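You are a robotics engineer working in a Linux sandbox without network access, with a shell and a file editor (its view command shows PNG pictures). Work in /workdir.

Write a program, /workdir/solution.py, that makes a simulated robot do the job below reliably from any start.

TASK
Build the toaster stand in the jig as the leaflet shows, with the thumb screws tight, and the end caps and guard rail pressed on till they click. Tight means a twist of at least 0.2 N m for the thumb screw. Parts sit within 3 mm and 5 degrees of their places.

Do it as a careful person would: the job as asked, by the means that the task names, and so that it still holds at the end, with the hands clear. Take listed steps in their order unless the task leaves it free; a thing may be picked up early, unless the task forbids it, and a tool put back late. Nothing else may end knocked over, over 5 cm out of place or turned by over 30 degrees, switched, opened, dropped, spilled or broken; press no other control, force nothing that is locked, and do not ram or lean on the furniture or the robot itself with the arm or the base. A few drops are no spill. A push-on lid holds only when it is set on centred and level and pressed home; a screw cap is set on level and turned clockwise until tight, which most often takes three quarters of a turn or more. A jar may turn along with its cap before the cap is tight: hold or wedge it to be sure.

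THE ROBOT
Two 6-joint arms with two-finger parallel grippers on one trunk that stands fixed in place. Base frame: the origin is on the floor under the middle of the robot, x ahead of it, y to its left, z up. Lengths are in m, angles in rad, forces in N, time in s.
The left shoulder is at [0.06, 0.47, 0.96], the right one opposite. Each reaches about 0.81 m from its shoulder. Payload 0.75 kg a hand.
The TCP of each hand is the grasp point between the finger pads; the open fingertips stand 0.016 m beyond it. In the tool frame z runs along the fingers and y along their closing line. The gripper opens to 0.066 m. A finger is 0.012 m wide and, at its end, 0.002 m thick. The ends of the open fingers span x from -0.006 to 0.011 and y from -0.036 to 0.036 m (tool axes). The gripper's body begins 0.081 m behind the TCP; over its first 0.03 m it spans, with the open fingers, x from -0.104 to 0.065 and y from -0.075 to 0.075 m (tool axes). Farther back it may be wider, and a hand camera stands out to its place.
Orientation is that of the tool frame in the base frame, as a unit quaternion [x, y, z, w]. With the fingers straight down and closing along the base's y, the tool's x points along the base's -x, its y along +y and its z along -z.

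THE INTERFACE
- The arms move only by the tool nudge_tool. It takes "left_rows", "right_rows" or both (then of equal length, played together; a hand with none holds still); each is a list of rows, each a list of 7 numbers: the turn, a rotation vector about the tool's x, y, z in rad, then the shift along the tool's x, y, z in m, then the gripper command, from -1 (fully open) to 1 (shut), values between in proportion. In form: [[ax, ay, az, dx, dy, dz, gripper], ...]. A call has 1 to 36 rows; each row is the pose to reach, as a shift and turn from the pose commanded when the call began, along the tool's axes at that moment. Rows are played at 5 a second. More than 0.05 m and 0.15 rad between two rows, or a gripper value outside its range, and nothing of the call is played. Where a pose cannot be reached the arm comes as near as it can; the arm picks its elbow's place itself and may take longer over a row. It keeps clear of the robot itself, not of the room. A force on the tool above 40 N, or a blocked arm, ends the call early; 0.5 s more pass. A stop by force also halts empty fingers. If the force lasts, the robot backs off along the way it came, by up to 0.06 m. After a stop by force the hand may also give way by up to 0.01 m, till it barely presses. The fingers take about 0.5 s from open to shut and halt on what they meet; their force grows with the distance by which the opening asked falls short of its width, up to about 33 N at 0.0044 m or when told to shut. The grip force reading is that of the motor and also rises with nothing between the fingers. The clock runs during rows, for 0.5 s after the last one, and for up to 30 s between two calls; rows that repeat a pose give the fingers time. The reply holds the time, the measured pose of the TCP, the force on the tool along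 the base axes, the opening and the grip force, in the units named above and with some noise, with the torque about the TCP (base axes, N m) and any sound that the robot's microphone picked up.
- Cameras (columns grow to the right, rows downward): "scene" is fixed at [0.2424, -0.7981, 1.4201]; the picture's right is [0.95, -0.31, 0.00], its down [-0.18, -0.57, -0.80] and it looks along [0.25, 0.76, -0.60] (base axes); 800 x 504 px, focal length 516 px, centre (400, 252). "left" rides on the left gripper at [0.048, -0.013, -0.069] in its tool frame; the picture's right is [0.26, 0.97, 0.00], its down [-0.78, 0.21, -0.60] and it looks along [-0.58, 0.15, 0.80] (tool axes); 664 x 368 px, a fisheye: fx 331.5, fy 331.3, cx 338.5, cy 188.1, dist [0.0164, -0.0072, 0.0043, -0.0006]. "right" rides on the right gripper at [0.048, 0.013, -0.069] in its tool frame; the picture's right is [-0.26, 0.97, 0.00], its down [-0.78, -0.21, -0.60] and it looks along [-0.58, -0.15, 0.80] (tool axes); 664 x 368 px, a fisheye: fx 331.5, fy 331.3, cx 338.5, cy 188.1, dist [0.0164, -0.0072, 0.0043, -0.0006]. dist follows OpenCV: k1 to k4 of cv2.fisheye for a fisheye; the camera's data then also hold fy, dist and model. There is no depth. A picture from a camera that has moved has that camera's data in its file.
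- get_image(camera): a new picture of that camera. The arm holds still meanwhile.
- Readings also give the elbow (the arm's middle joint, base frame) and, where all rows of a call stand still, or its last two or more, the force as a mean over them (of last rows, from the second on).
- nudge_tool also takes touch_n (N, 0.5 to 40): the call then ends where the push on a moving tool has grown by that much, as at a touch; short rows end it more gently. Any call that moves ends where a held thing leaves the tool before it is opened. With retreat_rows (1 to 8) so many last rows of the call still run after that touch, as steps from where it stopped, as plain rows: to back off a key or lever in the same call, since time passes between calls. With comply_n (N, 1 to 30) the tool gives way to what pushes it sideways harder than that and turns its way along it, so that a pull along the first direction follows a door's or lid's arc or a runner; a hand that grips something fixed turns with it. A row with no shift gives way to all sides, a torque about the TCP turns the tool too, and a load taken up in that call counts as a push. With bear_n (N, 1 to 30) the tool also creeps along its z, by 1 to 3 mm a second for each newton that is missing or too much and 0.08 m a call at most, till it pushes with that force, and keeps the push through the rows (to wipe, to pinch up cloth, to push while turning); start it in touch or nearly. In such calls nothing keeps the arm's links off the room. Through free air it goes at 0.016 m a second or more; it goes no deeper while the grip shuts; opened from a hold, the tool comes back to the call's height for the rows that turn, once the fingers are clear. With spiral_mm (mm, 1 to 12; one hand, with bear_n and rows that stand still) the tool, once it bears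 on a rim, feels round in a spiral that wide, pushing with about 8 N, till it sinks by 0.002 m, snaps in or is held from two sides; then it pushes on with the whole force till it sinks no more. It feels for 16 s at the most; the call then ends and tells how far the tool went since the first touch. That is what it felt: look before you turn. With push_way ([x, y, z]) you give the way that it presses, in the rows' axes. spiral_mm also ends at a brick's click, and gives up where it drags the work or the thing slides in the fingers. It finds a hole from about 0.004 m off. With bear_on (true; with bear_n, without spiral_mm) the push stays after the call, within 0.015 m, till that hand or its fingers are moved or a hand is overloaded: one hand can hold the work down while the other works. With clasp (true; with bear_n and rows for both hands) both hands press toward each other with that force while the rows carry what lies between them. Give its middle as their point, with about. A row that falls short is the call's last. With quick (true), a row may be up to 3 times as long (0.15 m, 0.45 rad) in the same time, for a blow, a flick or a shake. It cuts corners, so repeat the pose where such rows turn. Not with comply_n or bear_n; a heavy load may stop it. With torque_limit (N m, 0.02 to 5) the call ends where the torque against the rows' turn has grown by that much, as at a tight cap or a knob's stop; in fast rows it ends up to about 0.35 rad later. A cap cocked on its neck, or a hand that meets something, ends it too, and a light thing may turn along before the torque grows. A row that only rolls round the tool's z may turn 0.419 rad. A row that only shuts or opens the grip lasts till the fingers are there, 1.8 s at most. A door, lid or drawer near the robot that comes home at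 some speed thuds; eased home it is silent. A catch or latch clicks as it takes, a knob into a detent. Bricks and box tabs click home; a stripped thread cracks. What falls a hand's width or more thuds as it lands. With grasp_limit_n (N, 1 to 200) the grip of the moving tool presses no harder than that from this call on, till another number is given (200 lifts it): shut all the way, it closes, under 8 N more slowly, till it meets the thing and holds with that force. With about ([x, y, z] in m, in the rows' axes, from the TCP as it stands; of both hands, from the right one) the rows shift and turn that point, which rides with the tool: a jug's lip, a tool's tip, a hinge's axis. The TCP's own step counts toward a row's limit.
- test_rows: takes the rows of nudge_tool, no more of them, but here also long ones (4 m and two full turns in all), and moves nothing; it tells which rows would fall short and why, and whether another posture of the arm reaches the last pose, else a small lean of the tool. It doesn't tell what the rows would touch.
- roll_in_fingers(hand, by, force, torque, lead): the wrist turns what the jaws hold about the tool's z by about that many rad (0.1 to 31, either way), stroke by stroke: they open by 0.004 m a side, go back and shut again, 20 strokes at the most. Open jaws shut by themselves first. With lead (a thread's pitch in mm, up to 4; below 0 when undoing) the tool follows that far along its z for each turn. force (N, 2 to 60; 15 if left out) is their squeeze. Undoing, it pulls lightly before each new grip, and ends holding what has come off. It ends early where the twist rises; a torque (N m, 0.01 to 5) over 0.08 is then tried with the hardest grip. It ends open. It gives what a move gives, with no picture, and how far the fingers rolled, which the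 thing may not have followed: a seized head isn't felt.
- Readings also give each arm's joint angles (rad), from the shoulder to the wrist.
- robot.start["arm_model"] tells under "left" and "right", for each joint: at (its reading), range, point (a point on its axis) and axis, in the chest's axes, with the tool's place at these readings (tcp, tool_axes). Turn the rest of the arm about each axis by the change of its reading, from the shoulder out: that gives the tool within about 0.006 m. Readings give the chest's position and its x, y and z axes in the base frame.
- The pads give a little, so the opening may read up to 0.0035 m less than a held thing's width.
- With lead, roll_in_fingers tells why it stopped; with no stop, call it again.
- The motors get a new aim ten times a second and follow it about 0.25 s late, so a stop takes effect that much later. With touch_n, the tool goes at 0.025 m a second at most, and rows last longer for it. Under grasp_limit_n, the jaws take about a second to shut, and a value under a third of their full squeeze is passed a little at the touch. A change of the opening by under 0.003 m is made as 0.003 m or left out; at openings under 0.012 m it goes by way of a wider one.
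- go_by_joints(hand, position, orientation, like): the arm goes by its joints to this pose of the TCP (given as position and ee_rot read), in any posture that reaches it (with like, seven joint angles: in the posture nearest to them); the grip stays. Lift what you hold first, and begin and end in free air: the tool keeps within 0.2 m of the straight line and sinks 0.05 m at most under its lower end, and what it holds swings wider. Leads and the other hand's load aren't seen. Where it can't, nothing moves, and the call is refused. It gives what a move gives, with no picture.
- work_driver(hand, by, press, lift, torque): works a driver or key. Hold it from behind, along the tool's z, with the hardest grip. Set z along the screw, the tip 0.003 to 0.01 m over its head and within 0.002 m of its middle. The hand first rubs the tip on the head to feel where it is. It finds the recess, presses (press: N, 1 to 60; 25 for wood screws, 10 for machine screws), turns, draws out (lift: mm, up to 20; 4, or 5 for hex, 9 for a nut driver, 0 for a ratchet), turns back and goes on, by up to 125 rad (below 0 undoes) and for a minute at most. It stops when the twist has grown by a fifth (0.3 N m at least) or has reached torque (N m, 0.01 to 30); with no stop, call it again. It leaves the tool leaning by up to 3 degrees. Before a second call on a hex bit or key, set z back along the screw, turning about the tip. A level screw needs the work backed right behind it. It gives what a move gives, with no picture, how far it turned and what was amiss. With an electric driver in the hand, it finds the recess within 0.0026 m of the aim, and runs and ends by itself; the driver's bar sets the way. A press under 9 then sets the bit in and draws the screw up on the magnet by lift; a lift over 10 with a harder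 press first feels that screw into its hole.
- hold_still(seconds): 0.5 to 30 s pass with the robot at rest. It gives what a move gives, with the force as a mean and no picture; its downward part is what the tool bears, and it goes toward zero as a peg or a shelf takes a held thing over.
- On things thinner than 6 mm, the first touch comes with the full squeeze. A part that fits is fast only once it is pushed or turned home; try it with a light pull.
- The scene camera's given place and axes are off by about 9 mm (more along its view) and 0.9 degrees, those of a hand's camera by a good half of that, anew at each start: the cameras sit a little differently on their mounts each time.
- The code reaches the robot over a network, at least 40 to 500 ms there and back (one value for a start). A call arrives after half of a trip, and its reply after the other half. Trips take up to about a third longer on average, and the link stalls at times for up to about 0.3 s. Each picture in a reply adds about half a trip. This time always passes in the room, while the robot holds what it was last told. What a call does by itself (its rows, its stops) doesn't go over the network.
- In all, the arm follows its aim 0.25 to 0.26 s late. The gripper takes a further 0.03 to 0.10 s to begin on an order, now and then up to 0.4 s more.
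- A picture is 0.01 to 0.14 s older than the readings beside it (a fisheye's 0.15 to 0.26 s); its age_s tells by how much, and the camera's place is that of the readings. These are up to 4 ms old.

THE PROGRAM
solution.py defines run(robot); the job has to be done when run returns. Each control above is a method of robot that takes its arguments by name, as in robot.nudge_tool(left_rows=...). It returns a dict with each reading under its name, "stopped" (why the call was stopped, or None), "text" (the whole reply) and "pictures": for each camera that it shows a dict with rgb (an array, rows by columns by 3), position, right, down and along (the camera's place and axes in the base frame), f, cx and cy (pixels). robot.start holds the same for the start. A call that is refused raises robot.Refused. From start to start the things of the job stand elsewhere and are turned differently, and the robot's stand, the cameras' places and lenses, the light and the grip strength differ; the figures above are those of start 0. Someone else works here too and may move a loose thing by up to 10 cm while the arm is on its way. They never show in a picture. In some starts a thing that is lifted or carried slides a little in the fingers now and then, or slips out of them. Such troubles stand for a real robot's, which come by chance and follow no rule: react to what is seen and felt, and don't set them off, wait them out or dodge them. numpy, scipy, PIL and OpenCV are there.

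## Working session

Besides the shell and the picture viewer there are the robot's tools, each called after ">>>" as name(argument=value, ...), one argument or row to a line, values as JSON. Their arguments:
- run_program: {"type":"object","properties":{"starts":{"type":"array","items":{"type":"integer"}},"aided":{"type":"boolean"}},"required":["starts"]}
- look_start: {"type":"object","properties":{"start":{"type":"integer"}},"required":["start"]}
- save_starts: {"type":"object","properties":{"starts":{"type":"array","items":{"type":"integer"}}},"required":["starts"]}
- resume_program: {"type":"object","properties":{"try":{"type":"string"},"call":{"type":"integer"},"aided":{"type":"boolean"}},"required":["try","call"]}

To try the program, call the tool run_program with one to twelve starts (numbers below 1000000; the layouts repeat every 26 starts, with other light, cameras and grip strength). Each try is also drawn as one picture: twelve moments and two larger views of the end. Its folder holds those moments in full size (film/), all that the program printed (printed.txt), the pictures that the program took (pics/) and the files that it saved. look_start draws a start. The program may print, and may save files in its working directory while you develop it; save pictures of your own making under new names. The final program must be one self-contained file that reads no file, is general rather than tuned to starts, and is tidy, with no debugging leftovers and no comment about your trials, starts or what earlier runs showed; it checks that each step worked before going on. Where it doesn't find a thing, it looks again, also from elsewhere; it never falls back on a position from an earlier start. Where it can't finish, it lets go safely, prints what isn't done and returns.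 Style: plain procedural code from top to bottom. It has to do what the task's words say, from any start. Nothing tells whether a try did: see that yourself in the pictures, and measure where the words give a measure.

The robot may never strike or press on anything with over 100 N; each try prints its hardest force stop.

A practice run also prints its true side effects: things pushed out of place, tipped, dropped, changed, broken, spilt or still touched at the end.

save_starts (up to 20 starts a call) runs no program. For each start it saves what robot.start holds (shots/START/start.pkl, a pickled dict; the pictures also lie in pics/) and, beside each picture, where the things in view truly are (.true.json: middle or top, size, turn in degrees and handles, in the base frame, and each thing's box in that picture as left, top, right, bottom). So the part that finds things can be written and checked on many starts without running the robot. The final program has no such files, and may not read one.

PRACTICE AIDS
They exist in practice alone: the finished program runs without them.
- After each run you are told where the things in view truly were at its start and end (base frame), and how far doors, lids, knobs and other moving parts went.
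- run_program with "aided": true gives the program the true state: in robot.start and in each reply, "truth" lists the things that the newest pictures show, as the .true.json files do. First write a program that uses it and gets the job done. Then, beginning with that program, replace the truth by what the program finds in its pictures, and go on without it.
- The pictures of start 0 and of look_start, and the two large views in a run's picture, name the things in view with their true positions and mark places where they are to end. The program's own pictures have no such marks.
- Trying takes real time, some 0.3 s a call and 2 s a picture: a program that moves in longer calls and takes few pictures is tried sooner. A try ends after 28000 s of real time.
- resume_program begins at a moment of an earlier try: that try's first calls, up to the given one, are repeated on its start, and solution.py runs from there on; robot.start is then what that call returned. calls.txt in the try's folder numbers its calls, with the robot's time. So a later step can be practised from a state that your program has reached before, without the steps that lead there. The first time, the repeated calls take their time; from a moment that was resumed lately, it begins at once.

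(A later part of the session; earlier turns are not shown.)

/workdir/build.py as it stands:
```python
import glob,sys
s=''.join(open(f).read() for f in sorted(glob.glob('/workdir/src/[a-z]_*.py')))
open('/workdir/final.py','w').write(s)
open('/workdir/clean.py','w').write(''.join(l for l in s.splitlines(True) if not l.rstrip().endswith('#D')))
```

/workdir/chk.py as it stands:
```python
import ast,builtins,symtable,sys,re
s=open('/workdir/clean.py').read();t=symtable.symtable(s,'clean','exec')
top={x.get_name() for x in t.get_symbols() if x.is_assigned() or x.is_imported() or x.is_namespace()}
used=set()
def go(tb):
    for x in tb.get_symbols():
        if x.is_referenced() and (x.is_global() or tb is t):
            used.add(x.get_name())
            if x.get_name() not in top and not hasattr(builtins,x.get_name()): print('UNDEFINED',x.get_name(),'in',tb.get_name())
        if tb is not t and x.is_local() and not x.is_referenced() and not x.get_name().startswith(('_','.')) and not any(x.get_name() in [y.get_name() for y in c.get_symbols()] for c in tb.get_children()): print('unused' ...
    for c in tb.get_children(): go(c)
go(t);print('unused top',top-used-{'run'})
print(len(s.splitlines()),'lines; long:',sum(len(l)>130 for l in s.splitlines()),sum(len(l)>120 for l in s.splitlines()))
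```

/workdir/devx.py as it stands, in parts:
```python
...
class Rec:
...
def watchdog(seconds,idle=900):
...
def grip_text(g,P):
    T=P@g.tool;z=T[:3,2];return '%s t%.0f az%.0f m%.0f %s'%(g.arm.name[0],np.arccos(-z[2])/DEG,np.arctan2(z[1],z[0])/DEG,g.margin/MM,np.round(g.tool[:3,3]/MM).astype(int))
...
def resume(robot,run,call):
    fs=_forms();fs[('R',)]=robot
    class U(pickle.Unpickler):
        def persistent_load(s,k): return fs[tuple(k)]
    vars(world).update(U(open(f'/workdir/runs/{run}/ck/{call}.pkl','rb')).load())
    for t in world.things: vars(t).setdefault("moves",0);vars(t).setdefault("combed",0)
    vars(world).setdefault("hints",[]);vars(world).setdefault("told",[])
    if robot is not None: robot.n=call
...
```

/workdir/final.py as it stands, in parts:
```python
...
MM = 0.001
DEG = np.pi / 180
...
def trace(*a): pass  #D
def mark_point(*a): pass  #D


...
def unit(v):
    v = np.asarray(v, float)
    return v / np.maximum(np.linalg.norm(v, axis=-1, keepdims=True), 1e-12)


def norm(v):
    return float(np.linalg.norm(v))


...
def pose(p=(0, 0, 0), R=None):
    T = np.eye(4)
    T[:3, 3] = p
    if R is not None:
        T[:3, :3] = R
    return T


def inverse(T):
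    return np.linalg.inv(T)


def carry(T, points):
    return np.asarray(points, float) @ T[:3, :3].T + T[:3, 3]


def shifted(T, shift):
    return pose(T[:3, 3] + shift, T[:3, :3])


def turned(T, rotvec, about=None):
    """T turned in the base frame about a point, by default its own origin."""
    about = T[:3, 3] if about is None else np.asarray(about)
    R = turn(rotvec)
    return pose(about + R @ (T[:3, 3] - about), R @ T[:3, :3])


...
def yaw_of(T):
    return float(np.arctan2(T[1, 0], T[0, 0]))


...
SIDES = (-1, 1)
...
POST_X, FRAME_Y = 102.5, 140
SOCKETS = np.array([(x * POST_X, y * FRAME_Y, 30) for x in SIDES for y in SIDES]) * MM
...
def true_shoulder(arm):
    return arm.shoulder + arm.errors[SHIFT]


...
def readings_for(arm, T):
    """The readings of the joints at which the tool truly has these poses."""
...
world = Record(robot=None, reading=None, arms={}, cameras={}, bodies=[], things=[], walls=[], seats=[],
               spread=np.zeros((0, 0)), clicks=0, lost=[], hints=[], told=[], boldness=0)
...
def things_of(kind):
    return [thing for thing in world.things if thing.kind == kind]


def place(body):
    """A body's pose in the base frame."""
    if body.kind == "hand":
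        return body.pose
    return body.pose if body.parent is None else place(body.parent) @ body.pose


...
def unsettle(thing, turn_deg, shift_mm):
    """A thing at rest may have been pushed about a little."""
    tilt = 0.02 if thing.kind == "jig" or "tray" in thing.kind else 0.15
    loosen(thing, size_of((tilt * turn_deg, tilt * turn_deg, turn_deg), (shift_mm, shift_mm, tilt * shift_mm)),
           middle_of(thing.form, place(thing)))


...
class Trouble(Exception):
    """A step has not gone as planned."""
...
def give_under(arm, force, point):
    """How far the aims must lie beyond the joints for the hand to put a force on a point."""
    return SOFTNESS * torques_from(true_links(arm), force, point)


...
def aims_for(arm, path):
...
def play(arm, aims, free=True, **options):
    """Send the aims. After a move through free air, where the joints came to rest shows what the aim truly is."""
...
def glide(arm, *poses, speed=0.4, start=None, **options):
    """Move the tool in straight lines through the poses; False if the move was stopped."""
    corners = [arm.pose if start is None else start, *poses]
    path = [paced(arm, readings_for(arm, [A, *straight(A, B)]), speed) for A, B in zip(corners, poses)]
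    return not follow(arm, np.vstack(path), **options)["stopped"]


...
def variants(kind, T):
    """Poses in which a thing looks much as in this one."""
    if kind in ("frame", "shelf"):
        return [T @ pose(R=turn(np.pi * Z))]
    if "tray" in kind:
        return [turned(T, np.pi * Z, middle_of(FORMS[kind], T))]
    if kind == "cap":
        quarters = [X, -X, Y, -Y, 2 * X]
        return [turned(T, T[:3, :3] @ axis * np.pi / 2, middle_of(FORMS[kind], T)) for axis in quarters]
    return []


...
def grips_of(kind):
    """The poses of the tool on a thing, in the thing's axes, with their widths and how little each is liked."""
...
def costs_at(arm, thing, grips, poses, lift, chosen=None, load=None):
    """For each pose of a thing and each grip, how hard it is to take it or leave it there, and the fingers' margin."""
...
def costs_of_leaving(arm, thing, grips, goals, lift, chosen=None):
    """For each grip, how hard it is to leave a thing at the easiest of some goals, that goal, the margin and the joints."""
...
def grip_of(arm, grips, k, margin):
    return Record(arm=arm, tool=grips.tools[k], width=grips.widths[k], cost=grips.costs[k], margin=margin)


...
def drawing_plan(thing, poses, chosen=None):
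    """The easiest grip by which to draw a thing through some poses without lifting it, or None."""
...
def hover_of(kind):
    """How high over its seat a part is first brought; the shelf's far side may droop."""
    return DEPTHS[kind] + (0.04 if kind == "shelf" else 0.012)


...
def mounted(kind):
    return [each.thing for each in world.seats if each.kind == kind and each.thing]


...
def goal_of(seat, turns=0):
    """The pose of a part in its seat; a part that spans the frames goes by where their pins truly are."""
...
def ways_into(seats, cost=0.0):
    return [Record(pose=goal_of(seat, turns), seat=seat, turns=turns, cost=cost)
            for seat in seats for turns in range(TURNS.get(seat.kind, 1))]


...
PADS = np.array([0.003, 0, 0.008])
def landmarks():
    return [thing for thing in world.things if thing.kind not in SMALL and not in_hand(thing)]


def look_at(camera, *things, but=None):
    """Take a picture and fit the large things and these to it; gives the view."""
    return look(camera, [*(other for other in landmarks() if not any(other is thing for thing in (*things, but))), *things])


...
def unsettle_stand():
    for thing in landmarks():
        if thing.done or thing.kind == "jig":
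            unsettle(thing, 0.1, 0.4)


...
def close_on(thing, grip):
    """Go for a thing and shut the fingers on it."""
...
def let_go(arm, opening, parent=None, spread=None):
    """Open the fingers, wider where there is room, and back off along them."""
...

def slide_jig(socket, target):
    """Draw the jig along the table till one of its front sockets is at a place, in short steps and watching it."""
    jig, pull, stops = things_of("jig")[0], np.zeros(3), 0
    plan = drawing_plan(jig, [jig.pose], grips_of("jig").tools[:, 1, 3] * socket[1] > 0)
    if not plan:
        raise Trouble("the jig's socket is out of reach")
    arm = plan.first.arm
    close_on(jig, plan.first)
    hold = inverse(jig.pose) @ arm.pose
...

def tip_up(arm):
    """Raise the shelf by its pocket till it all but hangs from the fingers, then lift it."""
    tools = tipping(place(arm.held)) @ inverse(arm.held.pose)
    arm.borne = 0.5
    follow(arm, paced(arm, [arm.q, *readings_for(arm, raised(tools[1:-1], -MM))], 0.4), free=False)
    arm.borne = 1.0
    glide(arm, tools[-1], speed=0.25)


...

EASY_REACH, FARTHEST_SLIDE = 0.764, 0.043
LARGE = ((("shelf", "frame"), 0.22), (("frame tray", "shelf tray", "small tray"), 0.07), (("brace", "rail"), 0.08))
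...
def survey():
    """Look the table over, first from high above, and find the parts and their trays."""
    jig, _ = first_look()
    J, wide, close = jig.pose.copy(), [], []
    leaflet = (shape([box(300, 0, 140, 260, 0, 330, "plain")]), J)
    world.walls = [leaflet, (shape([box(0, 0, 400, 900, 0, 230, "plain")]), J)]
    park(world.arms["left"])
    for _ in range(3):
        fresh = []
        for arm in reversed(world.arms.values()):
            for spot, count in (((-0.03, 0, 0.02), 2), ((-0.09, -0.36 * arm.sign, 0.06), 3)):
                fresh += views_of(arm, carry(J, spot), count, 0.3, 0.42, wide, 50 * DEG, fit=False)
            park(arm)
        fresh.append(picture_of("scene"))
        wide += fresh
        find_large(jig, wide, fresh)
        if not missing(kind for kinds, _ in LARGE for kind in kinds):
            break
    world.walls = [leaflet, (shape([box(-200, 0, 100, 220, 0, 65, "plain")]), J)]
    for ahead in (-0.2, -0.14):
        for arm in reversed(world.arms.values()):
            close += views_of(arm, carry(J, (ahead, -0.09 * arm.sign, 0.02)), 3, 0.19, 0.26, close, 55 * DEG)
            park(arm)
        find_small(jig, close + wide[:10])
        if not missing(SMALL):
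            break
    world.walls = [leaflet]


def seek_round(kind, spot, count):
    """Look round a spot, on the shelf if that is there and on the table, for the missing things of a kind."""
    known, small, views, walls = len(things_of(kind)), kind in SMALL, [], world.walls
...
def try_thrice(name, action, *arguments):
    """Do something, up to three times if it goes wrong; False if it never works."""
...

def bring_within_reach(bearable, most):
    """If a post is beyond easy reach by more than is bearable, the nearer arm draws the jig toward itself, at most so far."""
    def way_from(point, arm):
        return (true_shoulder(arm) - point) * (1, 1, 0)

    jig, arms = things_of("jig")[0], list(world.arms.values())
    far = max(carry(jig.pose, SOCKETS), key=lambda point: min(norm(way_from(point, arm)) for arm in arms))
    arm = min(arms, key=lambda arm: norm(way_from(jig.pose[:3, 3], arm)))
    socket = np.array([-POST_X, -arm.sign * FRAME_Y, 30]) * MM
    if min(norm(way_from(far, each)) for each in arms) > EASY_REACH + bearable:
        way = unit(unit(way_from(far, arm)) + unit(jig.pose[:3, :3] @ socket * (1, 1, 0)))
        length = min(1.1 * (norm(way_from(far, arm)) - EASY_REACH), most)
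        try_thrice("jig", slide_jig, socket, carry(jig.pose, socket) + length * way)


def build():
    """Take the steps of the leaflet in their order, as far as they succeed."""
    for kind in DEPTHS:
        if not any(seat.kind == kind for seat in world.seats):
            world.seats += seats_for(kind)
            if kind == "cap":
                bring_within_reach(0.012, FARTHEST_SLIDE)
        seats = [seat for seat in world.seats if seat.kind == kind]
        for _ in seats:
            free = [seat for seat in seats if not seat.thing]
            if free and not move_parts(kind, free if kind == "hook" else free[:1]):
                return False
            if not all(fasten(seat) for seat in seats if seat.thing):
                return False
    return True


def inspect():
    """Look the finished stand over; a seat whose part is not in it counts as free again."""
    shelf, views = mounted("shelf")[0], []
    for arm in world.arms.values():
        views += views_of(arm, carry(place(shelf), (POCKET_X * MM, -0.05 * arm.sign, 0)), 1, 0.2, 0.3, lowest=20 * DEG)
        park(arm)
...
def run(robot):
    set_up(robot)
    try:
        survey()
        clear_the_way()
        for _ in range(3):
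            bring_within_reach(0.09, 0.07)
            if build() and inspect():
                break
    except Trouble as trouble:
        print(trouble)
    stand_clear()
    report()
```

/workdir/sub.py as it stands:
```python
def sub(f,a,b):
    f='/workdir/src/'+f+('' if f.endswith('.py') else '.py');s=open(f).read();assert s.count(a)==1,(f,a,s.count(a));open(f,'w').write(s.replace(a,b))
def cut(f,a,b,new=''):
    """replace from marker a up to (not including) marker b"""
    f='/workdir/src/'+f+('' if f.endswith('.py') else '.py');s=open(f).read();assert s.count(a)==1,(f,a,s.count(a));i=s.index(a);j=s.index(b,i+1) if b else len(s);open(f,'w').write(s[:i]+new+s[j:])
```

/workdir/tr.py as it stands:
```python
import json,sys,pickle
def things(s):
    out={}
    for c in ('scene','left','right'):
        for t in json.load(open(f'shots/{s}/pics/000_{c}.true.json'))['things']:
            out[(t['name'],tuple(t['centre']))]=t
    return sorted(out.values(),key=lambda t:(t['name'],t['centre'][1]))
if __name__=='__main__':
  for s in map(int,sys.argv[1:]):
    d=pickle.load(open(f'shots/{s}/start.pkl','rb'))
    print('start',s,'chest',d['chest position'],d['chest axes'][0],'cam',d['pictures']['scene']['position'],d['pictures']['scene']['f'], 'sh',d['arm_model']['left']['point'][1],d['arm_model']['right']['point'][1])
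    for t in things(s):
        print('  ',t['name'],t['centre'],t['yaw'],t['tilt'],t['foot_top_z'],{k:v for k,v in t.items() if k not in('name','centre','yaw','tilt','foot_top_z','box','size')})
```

View /workdir/shots/19/pics/000_scene.png

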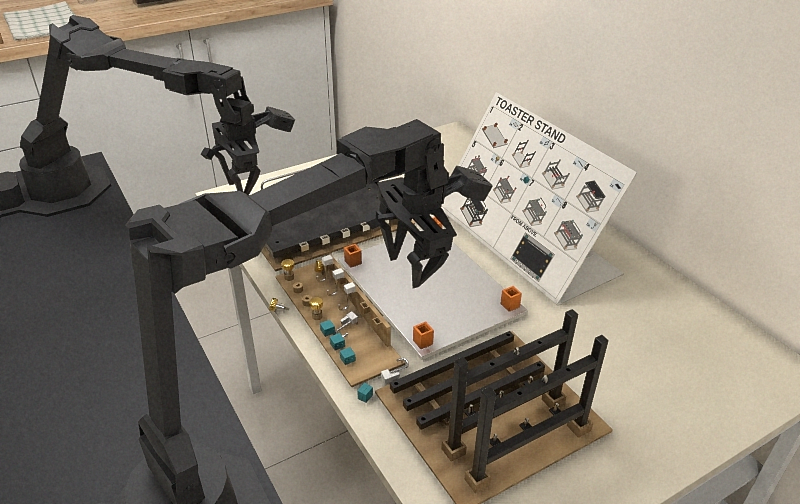

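```bash
cd /workdir && cat > t87.py <<'E'
exec(open('/workdir/final.py').read());exec(open('/workdir/devx.py').read())
LOG=open('/tmp/l.txt','w')
resume(None,'039_start142',1281)
jig=things_of('jig')[0];J=jig.pose.copy();print(J[:3,3],yaw_of(J)/DEG)
for t in world.things:
    if 'tray' in t.kind: print(t.kind,carry(inverse(J),t.pose[:3,3])/MM,yaw_of(t.pose)/DEG)
cap=[t for t in things_of('cap') if not t.done][0]
seat=[s for s in world.seats if s.name=='back left end cap'][0]
for x,y,yaw in [(0,0,0),(-5,0,0),(-10,0,0),(-20,0,0),(-30,0,0),(0,-14,2.6),(0,0,8),(-10,0,8),(-20,0,8)]:
    jig.pose=turned(shifted(J,np.array([x,y,0])*MM),yaw*DEG*Z)
    out=[]
    for arm in world.arms.values():
        d=norm((goal_of(seat)[:3,3]-true_shoulder(arm))[:2])
        for world.boldness in (0,1,2):
            e=costs_of_leaving(arm,cap,grips_of('cap'),ways_into([seat]),hover_of('cap'))
            out.append('%s %.0f b%d n%d %.1f'%(arm.name[0],d/MM,world.boldness,np.isfinite(e.costs).sum(),e.costs.min()))
    print(x,y,yaw,' | '.join(out[3:]))
E
timeout 500 python t87.py; sed -n 96,218p src/f_plan.py; cat src/g_move.py
```

```text
[ 0.636 -0.206  0.74 ] -2.7501468522346784
frame tray [ -48.055 -358.131    0.809] -0.05166912120851419
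shelf tray [-84.776 317.16    0.021] -0.7212958679339007
small tray [-222.663    6.683   -0.123] 0.15157698060634328
0 0 0 r 792 b0 n0 inf | r 792 b1 n0 inf | r 792 b2 n0 inf
-5 0 0 r 788 b0 n0 inf | r 788 b1 n0 inf | r 788 b2 n0 inf
-10 0 0 r 784 b0 n0 inf | r 784 b1 n0 inf | r 784 b2 n4 3.5
-20 0 0 r 775 b0 n24 1.6 | r 775 b1 n24 1.5 | r 775 b2 n28 1.4
-30 0 0 r 767 b0 n40 1.3 | r 767 b1 n44 1.1 | r 767 b2 n64 1.0
0 -14 2.6 r 782 b0 n0 inf | r 782 b1 n0 inf | r 782 b2 n8 3.6
0 0 8 r 783 b0 n0 inf | r 783 b1 n0 inf | r 783 b2 n4 3.4
-10 0 8 r 774 b0 n16 1.6 | r 774 b1 n16 1.4 | r 774 b2 n24 1.3
-20 0 8 r 766 b0 n40 1.3 | r 766 b1 n40 1.2 | r 766 b2 n52 1.1
def obstacles(skip=(), walls=True):
    placed = [(thing.form, place(thing)) for thing in world.things if not any(thing is other for other in skip)]
    return placed + world.walls + [(FORMS["stand"], np.eye(4))] if walls else placed


def arm_balls(arm, links, opening):
    return np.concatenate([placed_balls(links.tool, hand_balls(arm, opening)), link_balls(links)], -2)


def gap_between(arm, q):
    """For one or many sets of joint angles, how near the arm comes to the other one."""
    other = other_arm(arm)
    return ball_gap(arm_balls(arm, true_links(arm, q), 0.05), arm_balls(other, true_links(other), 0.05))


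def arm_gap(arm, q, opening=None):
    """For one or many sets of joint angles, how near the arm and its load come to anything."""
    links, other = true_links(arm, q), other_arm(arm)
    balls = arm_balls(arm, links, arm.opening if opening is None else opening)
    if arm.held:
        balls = np.concatenate([balls, placed_balls(links.tool @ arm.held.pose, arm.held.form.balls)], -2)
    gap = room_gap(balls, obstacles([arm.held]))
    others = arm_balls(other, true_links(other), other.opening) + (0, 0, 0, 0.008)
    gap = np.minimum(gap, ball_gap(balls, np.vstack([others[:2 * len(FINGER_BALLS):5], others[2 * len(FINGER_BALLS):]])))
    return np.minimum(gap, links.tool[..., 0, 3] - 0.18)


def weight_cost(thing, poses, grips):
    """How near the thing's weight comes to twisting it out of each grip."""
    lever = (inverse(grips) @ np.append(thing.form.centre, 1))[..., :3]
    torques = 9.81 * thing.mass * np.cross(lever, (poses @ grips)[..., 2, :3])
    return ((torques / HOLDING_TORQUES) ** 2).sum(-1)


def least_bend(mass):
    """With the elbow straighter than this, friction and a load together read as a force that stops the arm."""
    return 4.4 * mass - 0.6 - 0.1 * world.boldness


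def joint_span(a, b):
    return np.linalg.norm((a - b) * (0.6, 0.5, 0.35, 0.15, 0.2, 0.13), axis=-1)


def joint_line(a, b, pitch):
    return a + np.linspace(0, 1, int(joint_span(a, b) / pitch) + 2)[1:, None] * (b - a)


def waypoints(arm, goal, count):
    """Joint angles strewn round both ends of a way and between them, the later ones farther; a heavy load leans little."""
    share = np.clip(RANDOM.uniform(-0.7, 1.7, (count, 1)), 0, 1)
    load = pose(carry(arm.held.pose, arm.held.form.centre)) if arm.held else np.eye(4)
    poses = true_links(arm, arm.q + share * (goal - arm.q)).tool @ load
    size = np.linspace(0.5, 1, count)[:, None] * np.maximum(RANDOM.uniform(-0.3, 1, (count, 5)), 0)
    poses[:, :3, 3] += 0.15 * size[:, :1] * RANDOM.normal(size=(count, 3)) * (1, 1, 0.5) + size[:, 1:3] @ [-0.3 * X, 0.4 * Z]
    turns = RANDOM.normal(size=(count, 3)) * (size[:, 3:] @ [(0.6, 0.6, 0), 1.3 * Z])
    if load_of(arm) > HEAVY:
        ends = true_links(arm, np.array([arm.q, goal])).tool[:, 2, :3]
        turns[:, :2] = 0.3 * turns[:, :2] + np.cross(np.einsum("nij,nj->ni", poses[:, :3, :3], unit((1 - share) * ends[0] + share * ends[1])), Z)[:, :2]
    for part in ((1, 1, 0), Z):
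        poses[:, :3, :3] = Rotation.from_rotvec(turns * part).as_matrix() @ poses[:, :3, :3]
    return np.clip(readings_for(arm, poses @ inverse(load)), LOW + 0.1, HIGH - 0.1)


def shortened(corners, is_clear):
    """A way with its corners cut where there is room."""
    for attempt in range(30):
        if attempt % 10 == 0:
            for k in reversed(range(1, len(corners) - 1)):
                if is_clear(corners[k - 1], corners[k + 1]):
                    del corners[k]
        elif attempt < 20 and len(corners) > 2:
            i, k = np.sort(RANDOM.choice(len(corners) - 1, 2, replace=False))
            a, b = (corners[n] + RANDOM.random() * (corners[n + 1] - corners[n]) for n in (i, k))
            if is_clear(a, b):
                corners[i + 1:k + 1] = [a, b]
    return corners


def burdens(arm, q):
    """How much a load twists in the grip and how much it strains the arm."""
    twist = weight_cost(arm.held, chain(arm, q, arm.shoulder).tool @ arm.held.pose, inverse(arm.held.pose))
    by_pocket = arm.held.kind == "shelf" and arm.width < 16 * MM
    return np.column_stack([twist / (0.07 if by_pocket else 0.3), (least_bend(arm.held.mass) - q[:, 2]) / 0.05])


def route(arm, goal, wanted, patience):
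    """Joint angles that lead to the goal clear of everything and easy on a heavy load, or None."""
    start = arm.q
    ends = arm_gap(arm, np.array([start, goal]))
    bearable = 1 + np.maximum(burdens(arm, np.array([start, goal])).max(0), 0) if load_of(arm) > HEAVY else None

    def is_free(q):
        needed = np.minimum(ends[0] + 4 * wanted * joint_span(q, start), ends[1] + 4 * wanted * joint_span(q, goal)) - 3 * MM
        free = arm_gap(arm, q) >= np.minimum(needed, wanted)
        return free if bearable is None else free & (burdens(arm, q) < bearable).all(1)

    def is_clear(a, b):
        line = joint_line(a, b, 0.012)
        return (len(line) < 8 or is_free(line[2::5]).all()) and is_free(line).all()

    def grow(tree, target):
        """Stretch a tree of ways toward a target as far as there is room; True if it gets there."""
        way = tree[np.argmin(joint_span(np.array([way[-1] for way in tree]), target))]
        line = joint_line(way[-1], target, 0.012)
        for part in np.array_split(line, len(line) // 8 + 1):
            free = np.cumprod(is_free(part)).sum()
            if free:
                tree.append(way + [part[free - 1]])
            if free < len(part):
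                return False
        return True

    if is_clear(start, goal):
        return [goal]
    trees = [[[start]], [[goal]]]
    for targets in np.array_split(waypoints(arm, goal, patience), patience // 40):
        for target in targets[is_free(targets)]:
            for first, second in (trees, trees[::-1]):
                size = len(first)
                grow(first, target)
                if len(first) > size and grow(second, first[-1][-1]):
                    return shortened(trees[0][-1] + trees[1][-1][-2::-1], is_clear)[1:]
    return None


# ---------------------------------------------------------------- moving
# A joint sags under weight and trails its aim by a band of friction; the aims allow for both.

SAG = np.array([0, 2.4, 2.5, 12, 4, 0]) * 1e-3
SOFTNESS = np.array([10, 5, 6, 30, 15, 30]) * 1e-3
BAND, BAND_PER_WEIGHT = np.array([2, 4.5, 6, 2.5, 3, 2.8]) * 1e-3, np.array([0, 1.2, 0, 0, 0, 0]) * 1e-3


class Trouble(Exception):
    """A step has not gone as planned."""


def grip_for(opening):
    return float(np.clip(1 - opening / 0.033, -1, 1))


def torques_from(links, force, point):
    return (np.cross(point[..., None, :] - links.points, force[..., None, :]) * links.axes).sum(-1)


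def give_under(arm, force, point):
    """How far the aims must lie beyond the joints for the hand to put a force on a point."""
    return SOFTNESS * torques_from(true_links(arm), force, point)


def sag_and_band(arm, q):
    links = chain(arm, q, arm.shoulder)
    own = weight_torques(links, 0.0)
    load = 0 * own
    if arm.held:
        middle = (links.tool @ arm.held.pose @ np.append(arm.held.form.centre, 1))[..., :3]
        load = torques_from(links, -9.81 * load_of(arm) * Z, middle)
    return SAG * own + SOFTNESS * load, BAND + BAND_PER_WEIGHT * np.abs(own + load)


def aims_for(arm, path):
    sags, bands = sag_and_band(arm, np.vstack([arm.q, path]))
    lead, before, aims = np.clip(arm.aim + sags[0] - arm.q, -bands[0], bands[0]), arm.q, []
    for q, sag, band in zip(path, sags[1:], bands[1:]):
        lead, before = np.clip(lead + 25 * (q - before), -band, band), q
        aims.append(q - sag + lead)
    return np.array(aims)


def paced(arm, corners, speed=1.0, wary=False):
    """Joint angles row by row along straight pieces, starting and ending gently; if wary, slower near things."""
    fine = np.vstack([corners[0]] + [joint_line(a, b, 0.002) for a, b in zip(corners, corners[1:])])
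    if wary:
        speed = speed * np.clip(np.repeat(arm_gap(arm, fine[1::8]), 8)[:len(fine) - 1] / FAR, 0.3, 1)
    tools = chain(arm, fine, arm.shoulder).tool
    shifts = np.linalg.norm(np.diff(tools[:, :3, 3], axis=0), axis=1)
    turns = np.linalg.norm(rotvec_of(tools[1:, :3, :3] @ np.swapaxes(tools[:-1, :3, :3], 1, 2)), axis=1)
    effort = np.maximum.reduce([shifts / 0.04, turns / 0.11, np.abs(np.diff(fine, axis=0)).max(1) / 0.18]) / speed
    effort = np.concatenate([[0], np.cumsum(effort + 1e-9)])
    pace = np.ones(int(effort[-1]) + 2)
    pace[[0, -1]] = 0.5
    at = np.cumsum(pace) / pace.sum() * effort[-1]
    return np.column_stack([np.interp(at, effort, joint) for joint in fine.T])


def rows_to(arm, aims, quick):
    """Rows for the first aims that fit into one call, and the aims that are left; long steps are halved."""
    aims, most = np.vstack([arm.aim, aims]), 2.5 if quick else 1
    for _ in range(6):
        tools = chain(arm, aims, arm.shoulder).tool
        steps = inverse(tools[:-1]) @ tools[1:]
        long = np.linalg.norm(steps[:, :3, 3], axis=1) > 0.048 * most
        long |= np.linalg.norm(rotvec_of(steps[:, :3, :3]), axis=1) > 0.135 * most
        if not long.any():
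            break
        at = np.nonzero(long)[0]
        aims = np.insert(aims, at + 1, (aims[at] + aims[at + 1]) / 2, 0)
    local = inverse(tools[0]) @ tools[1:37]
    rows = np.column_stack([rotvec_of(local[:, :3, :3]), local[:, :3, 3], np.full(len(local), arm.grip)])
    rows = rows[np.cumsum(np.linalg.norm(rows[:, :3], axis=1) > 2.2) == 0]
    return rows, aims[1:len(rows) + 1], aims[len(rows) + 1:]


def play(arm, aims, free=True, **options):
    """Send the aims. After a move through free air, where the joints came to rest shows what the aim truly is."""
    for _ in range(20):
        rows, sent, aims = rows_to(arm, aims, options.get("quick"))
        expected = arm.q
        for aim, sag, band in zip(sent, *sag_and_band(arm, sent)):
            expected = np.clip(expected, aim + sag - band, aim + sag + band)
        try:
            reply = world.robot.nudge_tool(**{arm.name + "_rows": rows.tolist()}, **options)
        except world.robot.Refused as refusal:
            raise Trouble(f"a move was refused: {refusal}") from None
        take_reading(reply)
        world.clicks += any(line.startswith("heard") and ("snap" in line or "click" in line) for line in reply["text"].splitlines())
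        arm.aim = arm.q.copy() if reply["stopped"] else sent[-1]
        if reply["stopped"]:
            break
        if not len(aims):
            arm.aim = arm.aim + 0.6 * free * (arm.q - expected)
            break
    for each in world.arms.values():
        if each.held and (each.opening < 0.3 * each.width - MM or each is arm and "left the tool" in str(reply["stopped"])):
            forget(each.held)
            each.held = None
            let_go(each, each.width + 2 * MARGINS[-1])
            raise Trouble("it has slipped out of the fingers")
    return reply


def follow(arm, path, **options):
    aims = aims_for(arm, np.array(path))
    return play(arm, np.vstack([aims, aims[-1]]), **options)


def straight(A, B, pitch=0.004):
    """Poses on the straight way from one to another."""
    step = step_between(A, B)
    count = int(max(norm(step[3:]), 0.15 * norm(step[:3])) / pitch) + 1
    return np.array([moved(A, step * (k + 1) / count) for k in range(count)])


def glide(arm, *poses, speed=0.4, start=None, **options):
    """Move the tool in straight lines through the poses; False if the move was stopped."""
    corners = [arm.pose if start is None else start, *poses]
    path = [paced(arm, readings_for(arm, [A, *straight(A, B)]), speed) for A, B in zip(corners, poses)]
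    return not follow(arm, np.vstack(path), **options)["stopped"]


def set_grip(arm, grip):
    arm.grip = grip
    play(arm, np.array([arm.aim]), free=False)


def off_target(arm, target, points, way):
    """How far some points of the tool are from where the target wants them: across a way at most, and along it."""
    miss = carry(arm.pose, points) - carry(target, points)
    along = miss @ way
    return np.linalg.norm(miss - along[:, None] * way, axis=1).max(), along.mean()


def bring(arm, target, points, way, tolerance, tries=4):
    """Come to a pose along a way, again and again until some points of the tool are near enough to their places."""
    if off_target(arm, target, points, way)[0] > 0.025:
        raise Trouble("things are not where they were")
    for attempt in range(tries):
        run_up = [shifted(target, -0.004 * way)] if attempt or abs(off_target(arm, target, points, way)[1]) < 0.003 else []
        if not glide(arm, *run_up, target):
            return False
        across, along = off_target(arm, target, points, way)
        trace("bring", across / MM, along / MM)  #D
        if across < tolerance * (1 + 0.2 * attempt) and abs(along) < 2 * MM:
            break
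    return True


def travel(arm, q, tries=((0.025, 400),)):
    """Go to these joint angles clear of everything; each try names the room wanted and the patience in planning."""
    for wanted, patience in tries:
        corners = route(arm, q, wanted, patience)
        if corners is not None:
            return not follow(arm, paced(arm, [arm.q, *corners], 1 - load_of(arm), wary=True))["stopped"]
    trace("no route")  #D
    return False
```

```bash
cd /workdir && grep -n "MASSES\|mass=" src/e_world.py | head; ls runs/039_start149/ck | sort -n | tail -12 | tr '\n' ' '; grep "CK\|PLAN" runs/039_start149/log.txt | tail -8 | cut -c1-150; cat > t87.py <<'E'
exec(open('/workdir/final.py').read());exec(open('/workdir/devx.py').read())
LOG=open('/tmp/l.txt','w')
resume(None,'039_start142',1210)
jig=things_of('jig')[0];J=jig.pose.copy();print(J[:3,3],yaw_of(J)/DEG)
trays=[t for t in world.things if 'tray' in t.kind];T0s=[t.pose.copy() for t in trays]
for t in trays: print(t.kind,carry(inverse(J),t.pose[:3,3])/MM,yaw_of(t.pose)/DEG)
for a in world.arms.values(): print(a.name,true_shoulder(a))
cap=[t for t in things_of('cap') if not t.done][0]
seat=[s for s in world.seats if s.name=='back left end cap'][0]
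for x,y,yaw in [(-30,85,0),(-30,75,0),(-35,85,0),(-40,85,0),(-45,85,0),(-37,71,11),(-30,65,8),(-25,62,6)]:
    jig.pose=turned(shifted(J,np.array([x,y,0])*MM),yaw*DEG*Z)
    out=[]
    for arm in world.arms.values():
        d=norm((goal_of(seat)[:3,3]-true_shoulder(arm))[:2])
        for world.boldness in (0,1,2):
            e=costs_of_leaving(arm,cap,grips_of('cap'),ways_into([seat]),hover_of('cap'))
            out.append('%s %.0f b%d n%d %.1f'%(arm.name[0],d/MM,world.boldness,np.isfinite(e.costs).sum(),e.costs.min()))
    print(x,y,yaw,' | '.join(out[:3]))
world.boldness=0
for dy in (0,50):
  jig.pose=shifted(J,(0,dy*MM,0))
  for t,T in zip(trays,T0s): t.pose=shifted(T,(0,dy*MM,0))
  G=grips_of('jig')
  for arm in world.arms.values():
    for side in SIDES:
        c,m=costs_at(arm,jig,G,[jig.pose],0.006,G.tools[:,1,3]*side>0,load=0.2);k=c[0].argmin()
        print(dy,arm.name,side,np.isfinite(c).sum(),c.min(),grip_text(grip_of(arm,G,k,m[0,k]),jig.pose),readings_for(arm,jig.pose@G.tools[k]))
E
timeout 500 python t87.py
```

```text
8:MASSES = {"frame": 0.3, "brace": 0.1, "shelf": 0.5, "rail": 0.05}
26:    thing = Record(kind=kind, form=FORMS[kind], pose=T, parent=None, mass=MASSES.get(kind, 0.02), done=False, lodged=False,
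363.pkl 371.pkl 373.pkl 399.pkl 409.pkl 427.pkl 428.pkl 448.pkl 457.pkl 458.pkl 473.pkl 548.pkl 458 1140/110 CK hover
473 1179/112 CK tighten
548 1395/115 CK screw
548 1398/119 PLAN none
548 1398/119 CK screw
548 1402/123 PLAN none
548 1402/123 CK screw
548 1406/126 PLAN none
[ 0.657 -0.189  0.74 ] 0.14176961216589012
frame tray [ -86.696 -371.781    0.175] -0.023423296021243697
shelf tray [-89.616 302.625   0.684] -0.6548240337480444
small tray [-243.092    1.156    0.011] -0.10740030208275178
left [0.061 0.474 0.961]
right [ 0.06  -0.471  0.961]
-30 85 0 l 799 b0 n0 inf | l 799 b1 n0 inf | l 799 b2 n0 inf
-30 75 0 l 804 b0 n0 inf | l 804 b1 n0 inf | l 804 b2 n0 inf
-35 85 0 l 795 b0 n0 inf | l 795 b1 n0 inf | l 795 b2 n4 2.8
-40 85 0 l 790 b0 n4 2.9 | l 790 b1 n4 2.5 | l 790 b2 n8 2.2
-45 85 0 l 786 b0 n8 2.8 | l 786 b1 n16 2.4 | l 786 b2 n28 1.9
-37 71 11 l 768 b0 n136 1.3 | l 768 b1 n168 1.1 | l 768 b2 n188 1.0
-30 65 8 l 786 b0 n24 2.5 | l 786 b1 n44 2.2 | l 786 b2 n60 2.0
-25 62 6 l 798 b0 n0 inf | l 798 b1 n0 inf | l 798 b2 n4 4.2
0 left -1 0 inf l t60 az-90 m0 [-102 -133   40] [ 0.902  1.475 -1.466  0.885  0.759 -1.141]
0 left 1 0 inf l t60 az-90 m0 [-102 -133   40] [ 0.902  1.475 -1.466  0.885  0.759 -1.141]
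0 right -1 1 1.8169060053769668 r t60 az90 m9 [-102 -147   40] [-0.064  0.953  1.379  1.085  1.287 -2.344]
0 right 1 0 inf r t60 az-90 m0 [-102 -133   40] [ 0.592  1.325  0.578 -0.904  1.872  2.11 ]
50 left -1 0 inf l t60 az-90 m0 [-102 -133   40] [ 0.861  1.48  -1.141  0.911  0.788 -1.183]
50 left 1 0 inf l t60 az-90 m0 [-102 -133   40] [ 0.861  1.48  -1.141  0.911  0.788 -1.183]
50 right -1 1 1.8164636483838505 r t60 az90 m9 [-102 -147   40] [ 0.037  0.95   1.387  1.146  1.218 -2.317]
50 right 1 0 inf r t60 az-90 m0 [-102 -133   40] [ 0.66   1.507 -0.117 -0.932  2.05   1.992]
```

```bash
cd /workdir && python - <<'E'
exec(open('sub.py').read())
cut('l_hands','def slide_jig(socket, target):','def tip_up(arm):','''def drag_jig(arm, socket, target, way, hardest):
    """Draw the held jig along a way till a socket is abreast of a place, in short steps and watching it."""
    jig, pull, stops, stalls = things_of("jig")[0], np.zeros(3), 0, 0
    hold = inverse(jig.pose) @ arm.pose
    for _ in range(40):
        rest, before = (target - carry(jig.pose, socket)) @ way, arm.pose[:3, 3]
        trace("slide", (target - carry(jig.pose, socket)) / MM, pull, yaw_of(jig.pose) / DEG, np.array(world.reading[arm.name + "_force"]))  #D
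        if abs(rest) < 2.5 * MM or arm.opening < 0.02 or stops > 1 or stalls > 2:
            break
        step = np.clip(rest, -0.007, 0.007) * way
        aim = aims_for(arm, readings_for(arm, [shifted(jig.pose @ hold, step)]))[0] + give_under(arm, pull, carry(arm.pose, PADS))
        stops += bool(play(arm, np.linspace(arm.aim, aim, 5)[[1, 2, 3, 4, 4]], free=False)["stopped"])
        went = (arm.pose[:3, 3] - before) * (1, 1, 0)
        pull, jig.pose = pull + 450 * (step - went), shifted(jig.pose, went)
        stalls = (stalls + 1) * (norm(pull) > hardest and norm(went) < 0.7 * MM)
        pull *= min(1, hardest / max(norm(pull), 1))
        for thing in landmarks():
            if thing.parent is None:
                unsettle(thing, 0.3 + 120 * norm(went), 1 + 400 * norm(went))
        unsettle_stand()
        for camera in ("scene", arm.name):
            look_at(camera)
    glide(arm, jig.pose @ hold, free=False)


def slide_jig(arm, shift):
    """Slide the jig by a front socket; sideways and ahead in turn, since both at once take too much force."""
    jig, socket = things_of("jig")[0], np.array([-POST_X, -arm.sign * FRAME_Y, 30]) * MM
    for world.boldness in range(3):
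        if plan := drawing_plan(jig, [jig.pose], grips_of("jig").tools[:, 1, 3] * socket[1] > 0):
            break
    else:
        raise Trouble("its socket is out of reach")
    arm, target = plan.first.arm, carry(jig.pose, socket) + shift
    close_on(jig, plan.first)
    for way, hardest in ((Y, 32), (X, 18)):
        drag_jig(arm, socket, target, way, hardest)
    let_go(arm, plan.first.width + 2 * plan.first.margin)
    unsettle(jig, 0.3, 1)
    look_at(arm.name)


''')
cut('z_job','def bring_within_reach(bearable, most):','def build():','''def way_from(point, arm):
    return (true_shoulder(arm) - point) * (1, 1, 0)


def nearer_arm(point):
    return min(world.arms.values(), key=lambda arm: norm(way_from(point, arm)))


def bring_within_reach():
    """If a post is beyond easy reach, the nearer arm draws the jig toward itself."""
    jig = things_of("jig")[0]
    arm = nearer_arm(jig.home[:3, 3])
    for _ in range(3):
        far = max(carry(jig.pose, SOCKETS), key=lambda point: norm(way_from(point, nearer_arm(point))))
        length = min(1.1 * (norm(way_from(far, arm)) - EASY_REACH), FARTHEST_SLIDE - norm((jig.pose - jig.home)[:3, 3]))
        trace("excess", (norm(way_from(far, nearer_arm(far))) - EASY_REACH) / MM, (jig.pose - jig.home)[:3, 3] / MM)  #D
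        if norm(way_from(far, nearer_arm(far))) < EASY_REACH + 0.01 or length < 0.005:
            return
        toward_socket = unit(jig.pose[:3, :3] @ (-POST_X, -arm.sign * FRAME_Y, 0))
        slide_jig(arm, length * unit(unit(way_from(far, arm)) + toward_socket))


def put_jig_back():
    """Slide the jig back if it has been drawn far from its place."""
    jig = things_of("jig")[0]
    for _ in range(4):
        way = (jig.home - jig.pose)[:3, 3] * (1, 1, 0)
        trace("from home", way / MM, yaw_of(jig.pose) / DEG)  #D
        if norm(way) < NEAR_HOME:
            return
        slide_jig(nearer_arm(jig.home[:3, 3]), way - 0.75 * NEAR_HOME * unit(way))
    raise Trouble("it does not go back to its place")


''')
sub('z_job','''            if kind == "cap":
                bring_within_reach(0.012, FARTHEST_SLIDE)
''','''        if kind in ("screw", "cap") and not mounted("rail"):
            try_thrice("jig", bring_within_reach)
''')
sub('z_job','''            bring_within_reach(0.09, 0.07)
''','')
sub('z_job','EASY_REACH, FARTHEST_SLIDE = 0.764, 0.043','EASY_REACH, FARTHEST_SLIDE, NEAR_HOME = 0.764, 0.085, 0.04')
sub('z_job','''            if build() and inspect():
                break
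''','''            if build() and inspect():
                break
        try_thrice("jig", put_jig_back)
''')
sub('z_job','''            break
    world.walls = [leaflet]


def seek_round''','''            break
    world.walls, jig.home = [leaflet], jig.pose.copy()


def seek_round''')
E
python build.py; python chk.py | grep -v '^unused '; python tr.py 19 | cut -c1-150; cat > solution.py <<'E'
exec(open('/workdir/final.py').read());exec(open('/workdir/devx.py').read())
def run(robot):
    watchdog(1500);resume(Rec(robot),'039_start149',363)
    jig=things_of('jig')[0];jig.home=jig.pose.copy()
    try_thrice("jig", bring_within_reach)
    mark_point('slid')
    for t in world.things:
        if 'tray' in t.kind or t is jig: trace(t.kind,t.pose[:3,3]/MM,yaw_of(t.pose)/DEG)
E
grep -n "^36[2-4] " runs/039_start149/log.txt | cut -c1-100
```

```text
3502 lines; long: 32 101
start 19 chest [-0.0, 0.0001, 0.96] [1.0, 0.0, 0.0] cam [ 0.0336 -1.0628  1.6688] 692.4 sh [0.06, 0.47, 0.0] [0.06, -0.47, 0.0]
   assembly jig [0.653, -0.14, 0.764] -90.0 0 [0.74, 0.788] {}
   cross brace [0.566, -0.447, 0.764] 0.0 0 [0.757, 0.772] {}
   cross brace [0.566, -0.403, 0.764] 0.0 0 [0.757, 0.772] {}
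   cross brace [0.567, -0.359, 0.764] 0.0 0 [0.757, 0.772] {}
   end cap [0.411, -0.161, 0.758] -90.0 0 [0.749, 0.767] {}
   guard rail [0.573, 0.315, 0.781] 0.0 0 [0.749, 0.813] {}
   side frame [0.565, -0.566, 0.851] 90.0 0 [0.749, 0.954] {}
   side frame [0.565, -0.501, 0.851] 90.0 0 [0.749, 0.954] {}
   steel shelf [0.573, 0.172, 0.77] 0.0 0 [0.761, 0.779] {}
   thumb screw [0.488, 0.008, 0.758] 12.0 69 [0.737, 0.779] {}
   thumb screw [0.413, 0.024, 0.77] -90.0 0 [0.751, 0.79] {}
   utensil hook [0.473, -0.31, 0.749] 73.0 91 [0.74, 0.758] {}
   utensil hook [0.446, -0.171, 0.754] 9.0 83 [0.744, 0.765] {}
   utensil hook [0.469, -0.13, 0.784] -90.0 2 [0.755, 0.813] {}
   utensil hook [0.469, -0.08, 0.784] -90.0 2 [0.755, 0.813] {}
   utensil hook [0.47, -0.03, 0.784] -90.0 2 [0.755, 0.813] {}
306:363 926/91 seen middle cross brace 0.90 322.0 True
307:363 926/91 view left (0.81 75) 
308:363 926/92 view right (0.93 248) 
309:363 926/92 CK brace
310:363 927/92 PLAN brace 13 direct 2.71 r t15 az-0 m9 [-29   0   7] -> r t15 az90 m9 [-29   0   7] 
```

```bash
cd /workdir && grep "CK" runs/039_start149/log.txt | tail -14 | tr '\n' ';'
```

```text
363 926/92 CK brace;371 939/93 CK brace;373 952/95 CK hover;399 1005/97 CK shelf;409 1030/98 CK shelf;427 1073/102 CK shelf;428 1081/102 CK hover;448 1115/104 CK screw;457 1135/109 CK screw;458 1140/110 CK hover;473 1179/112 CK tighten;548 1395/115 CK screw;548 1398/119 CK screw;548 1402/123 CK screw;
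```

```bash
cd /workdir && sed -i 's/,363)/,448)/' solution.py && cat solution.py
```

```text
exec(open('/workdir/final.py').read());exec(open('/workdir/devx.py').read())
def run(robot):
    watchdog(1500);resume(Rec(robot),'039_start149',448)
    jig=things_of('jig')[0];jig.home=jig.pose.copy()
    try_thrice("jig", bring_within_reach)
    mark_point('slid')
    for t in world.things:
        if 'tray' in t.kind or t is jig: trace(t.kind,t.pose[:3,3]/MM,yaw_of(t.pose)/DEG)
```

>>> resume_program(
  try="039_start149",
  call=448,
)

```text
start 149: the program ran to its end; ended at 1219 s after 212 calls; force stops 0; side effects: ts screw2 on the floor; picture: runs/040_start149/film.png
truly, at the start (base frame, m): assembly jig middle [0.653, -0.14, 0.764], turned -90.0 degrees; side frame middle [0.565, -0.501, 0.851], turned 90.0 degrees; side frame middle [0.565, -0.566, 0.851], turned 90.0 degrees; cross brace middle [0.567, -0.359, 0.764], turned 0.0 degrees; cross brace middle [0.566, -0.403, 0.764], turned 0.0 degrees; cross brace middle [0.566, -0.447, 0.764], turned 0.0 degrees; steel shelf middle [0.573, 0.172, 0.77], turned 0.0 degrees; utensil hook middle [0.47, -0.03, 0.784], turned -90.0 degrees; utensil hook middle [0.469, -0.08, 0.784], turned -90.0 degrees; utensil hook middle [0.469, -0.13, 0.784], turned -90.0 degrees; utensil hook middle [0.446, -0.171, 0.754], turned 9.0 degrees; utensil hook middle [0.473, -0.31, 0.749], turned 73.0 degrees; guard rail middle [0.573, 0.315, 0.781], turned 0.0 degrees; thumb screw middle [0.413, 0.024, 0.77], turned -90.0 degrees; end cap middle [0.411, -0.161, 0.758], turned -90.0 degrees; thumb screw middle [0.488, 0.008, 0.758], turned 12.0 degrees
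truly, at the end (base frame, m): assembly jig middle [0.58, -0.16, 0.764], turned -105.0 degrees; side frame middle [0.613, -0.034, 0.854], turned -105.0 degrees; side frame middle [0.547, -0.286, 0.854], turned 75.0 degrees; cross brace middle [0.522, -0.145, 0.809], turned 75.0 degrees; cross brace middle [0.581, -0.16, 0.809], turned 75.0 degrees; cross brace middle [0.639, -0.175, 0.809], turned 75.0 degrees; steel shelf middle [0.574, -0.158, 0.931], turned -105.0 degrees; utensil hook middle [0.455, -0.03, 0.784], turned -105.0 degrees; utensil hook middle [0.442, -0.078, 0.784], turned -105.0 degrees; utensil hook middle [0.429, -0.126, 0.784], turned -105.0 degrees; utensil hook middle [0.4, -0.161, 0.754], turned -3.0 degrees; utensil hook middle [0.438, 0.019, 0.777], turned -33.0 degrees; guard rail middle [0.573, 0.315, 0.781], turned 0.0 degrees; thumb screw middle [0.413, 0.036, 0.77], turned -105.0 degrees; end cap middle [0.368, -0.143, 0.758], turned -104.0 degrees; thumb screw middle [0.476, 0.005, 0.758], turned -6.0 degrees
```

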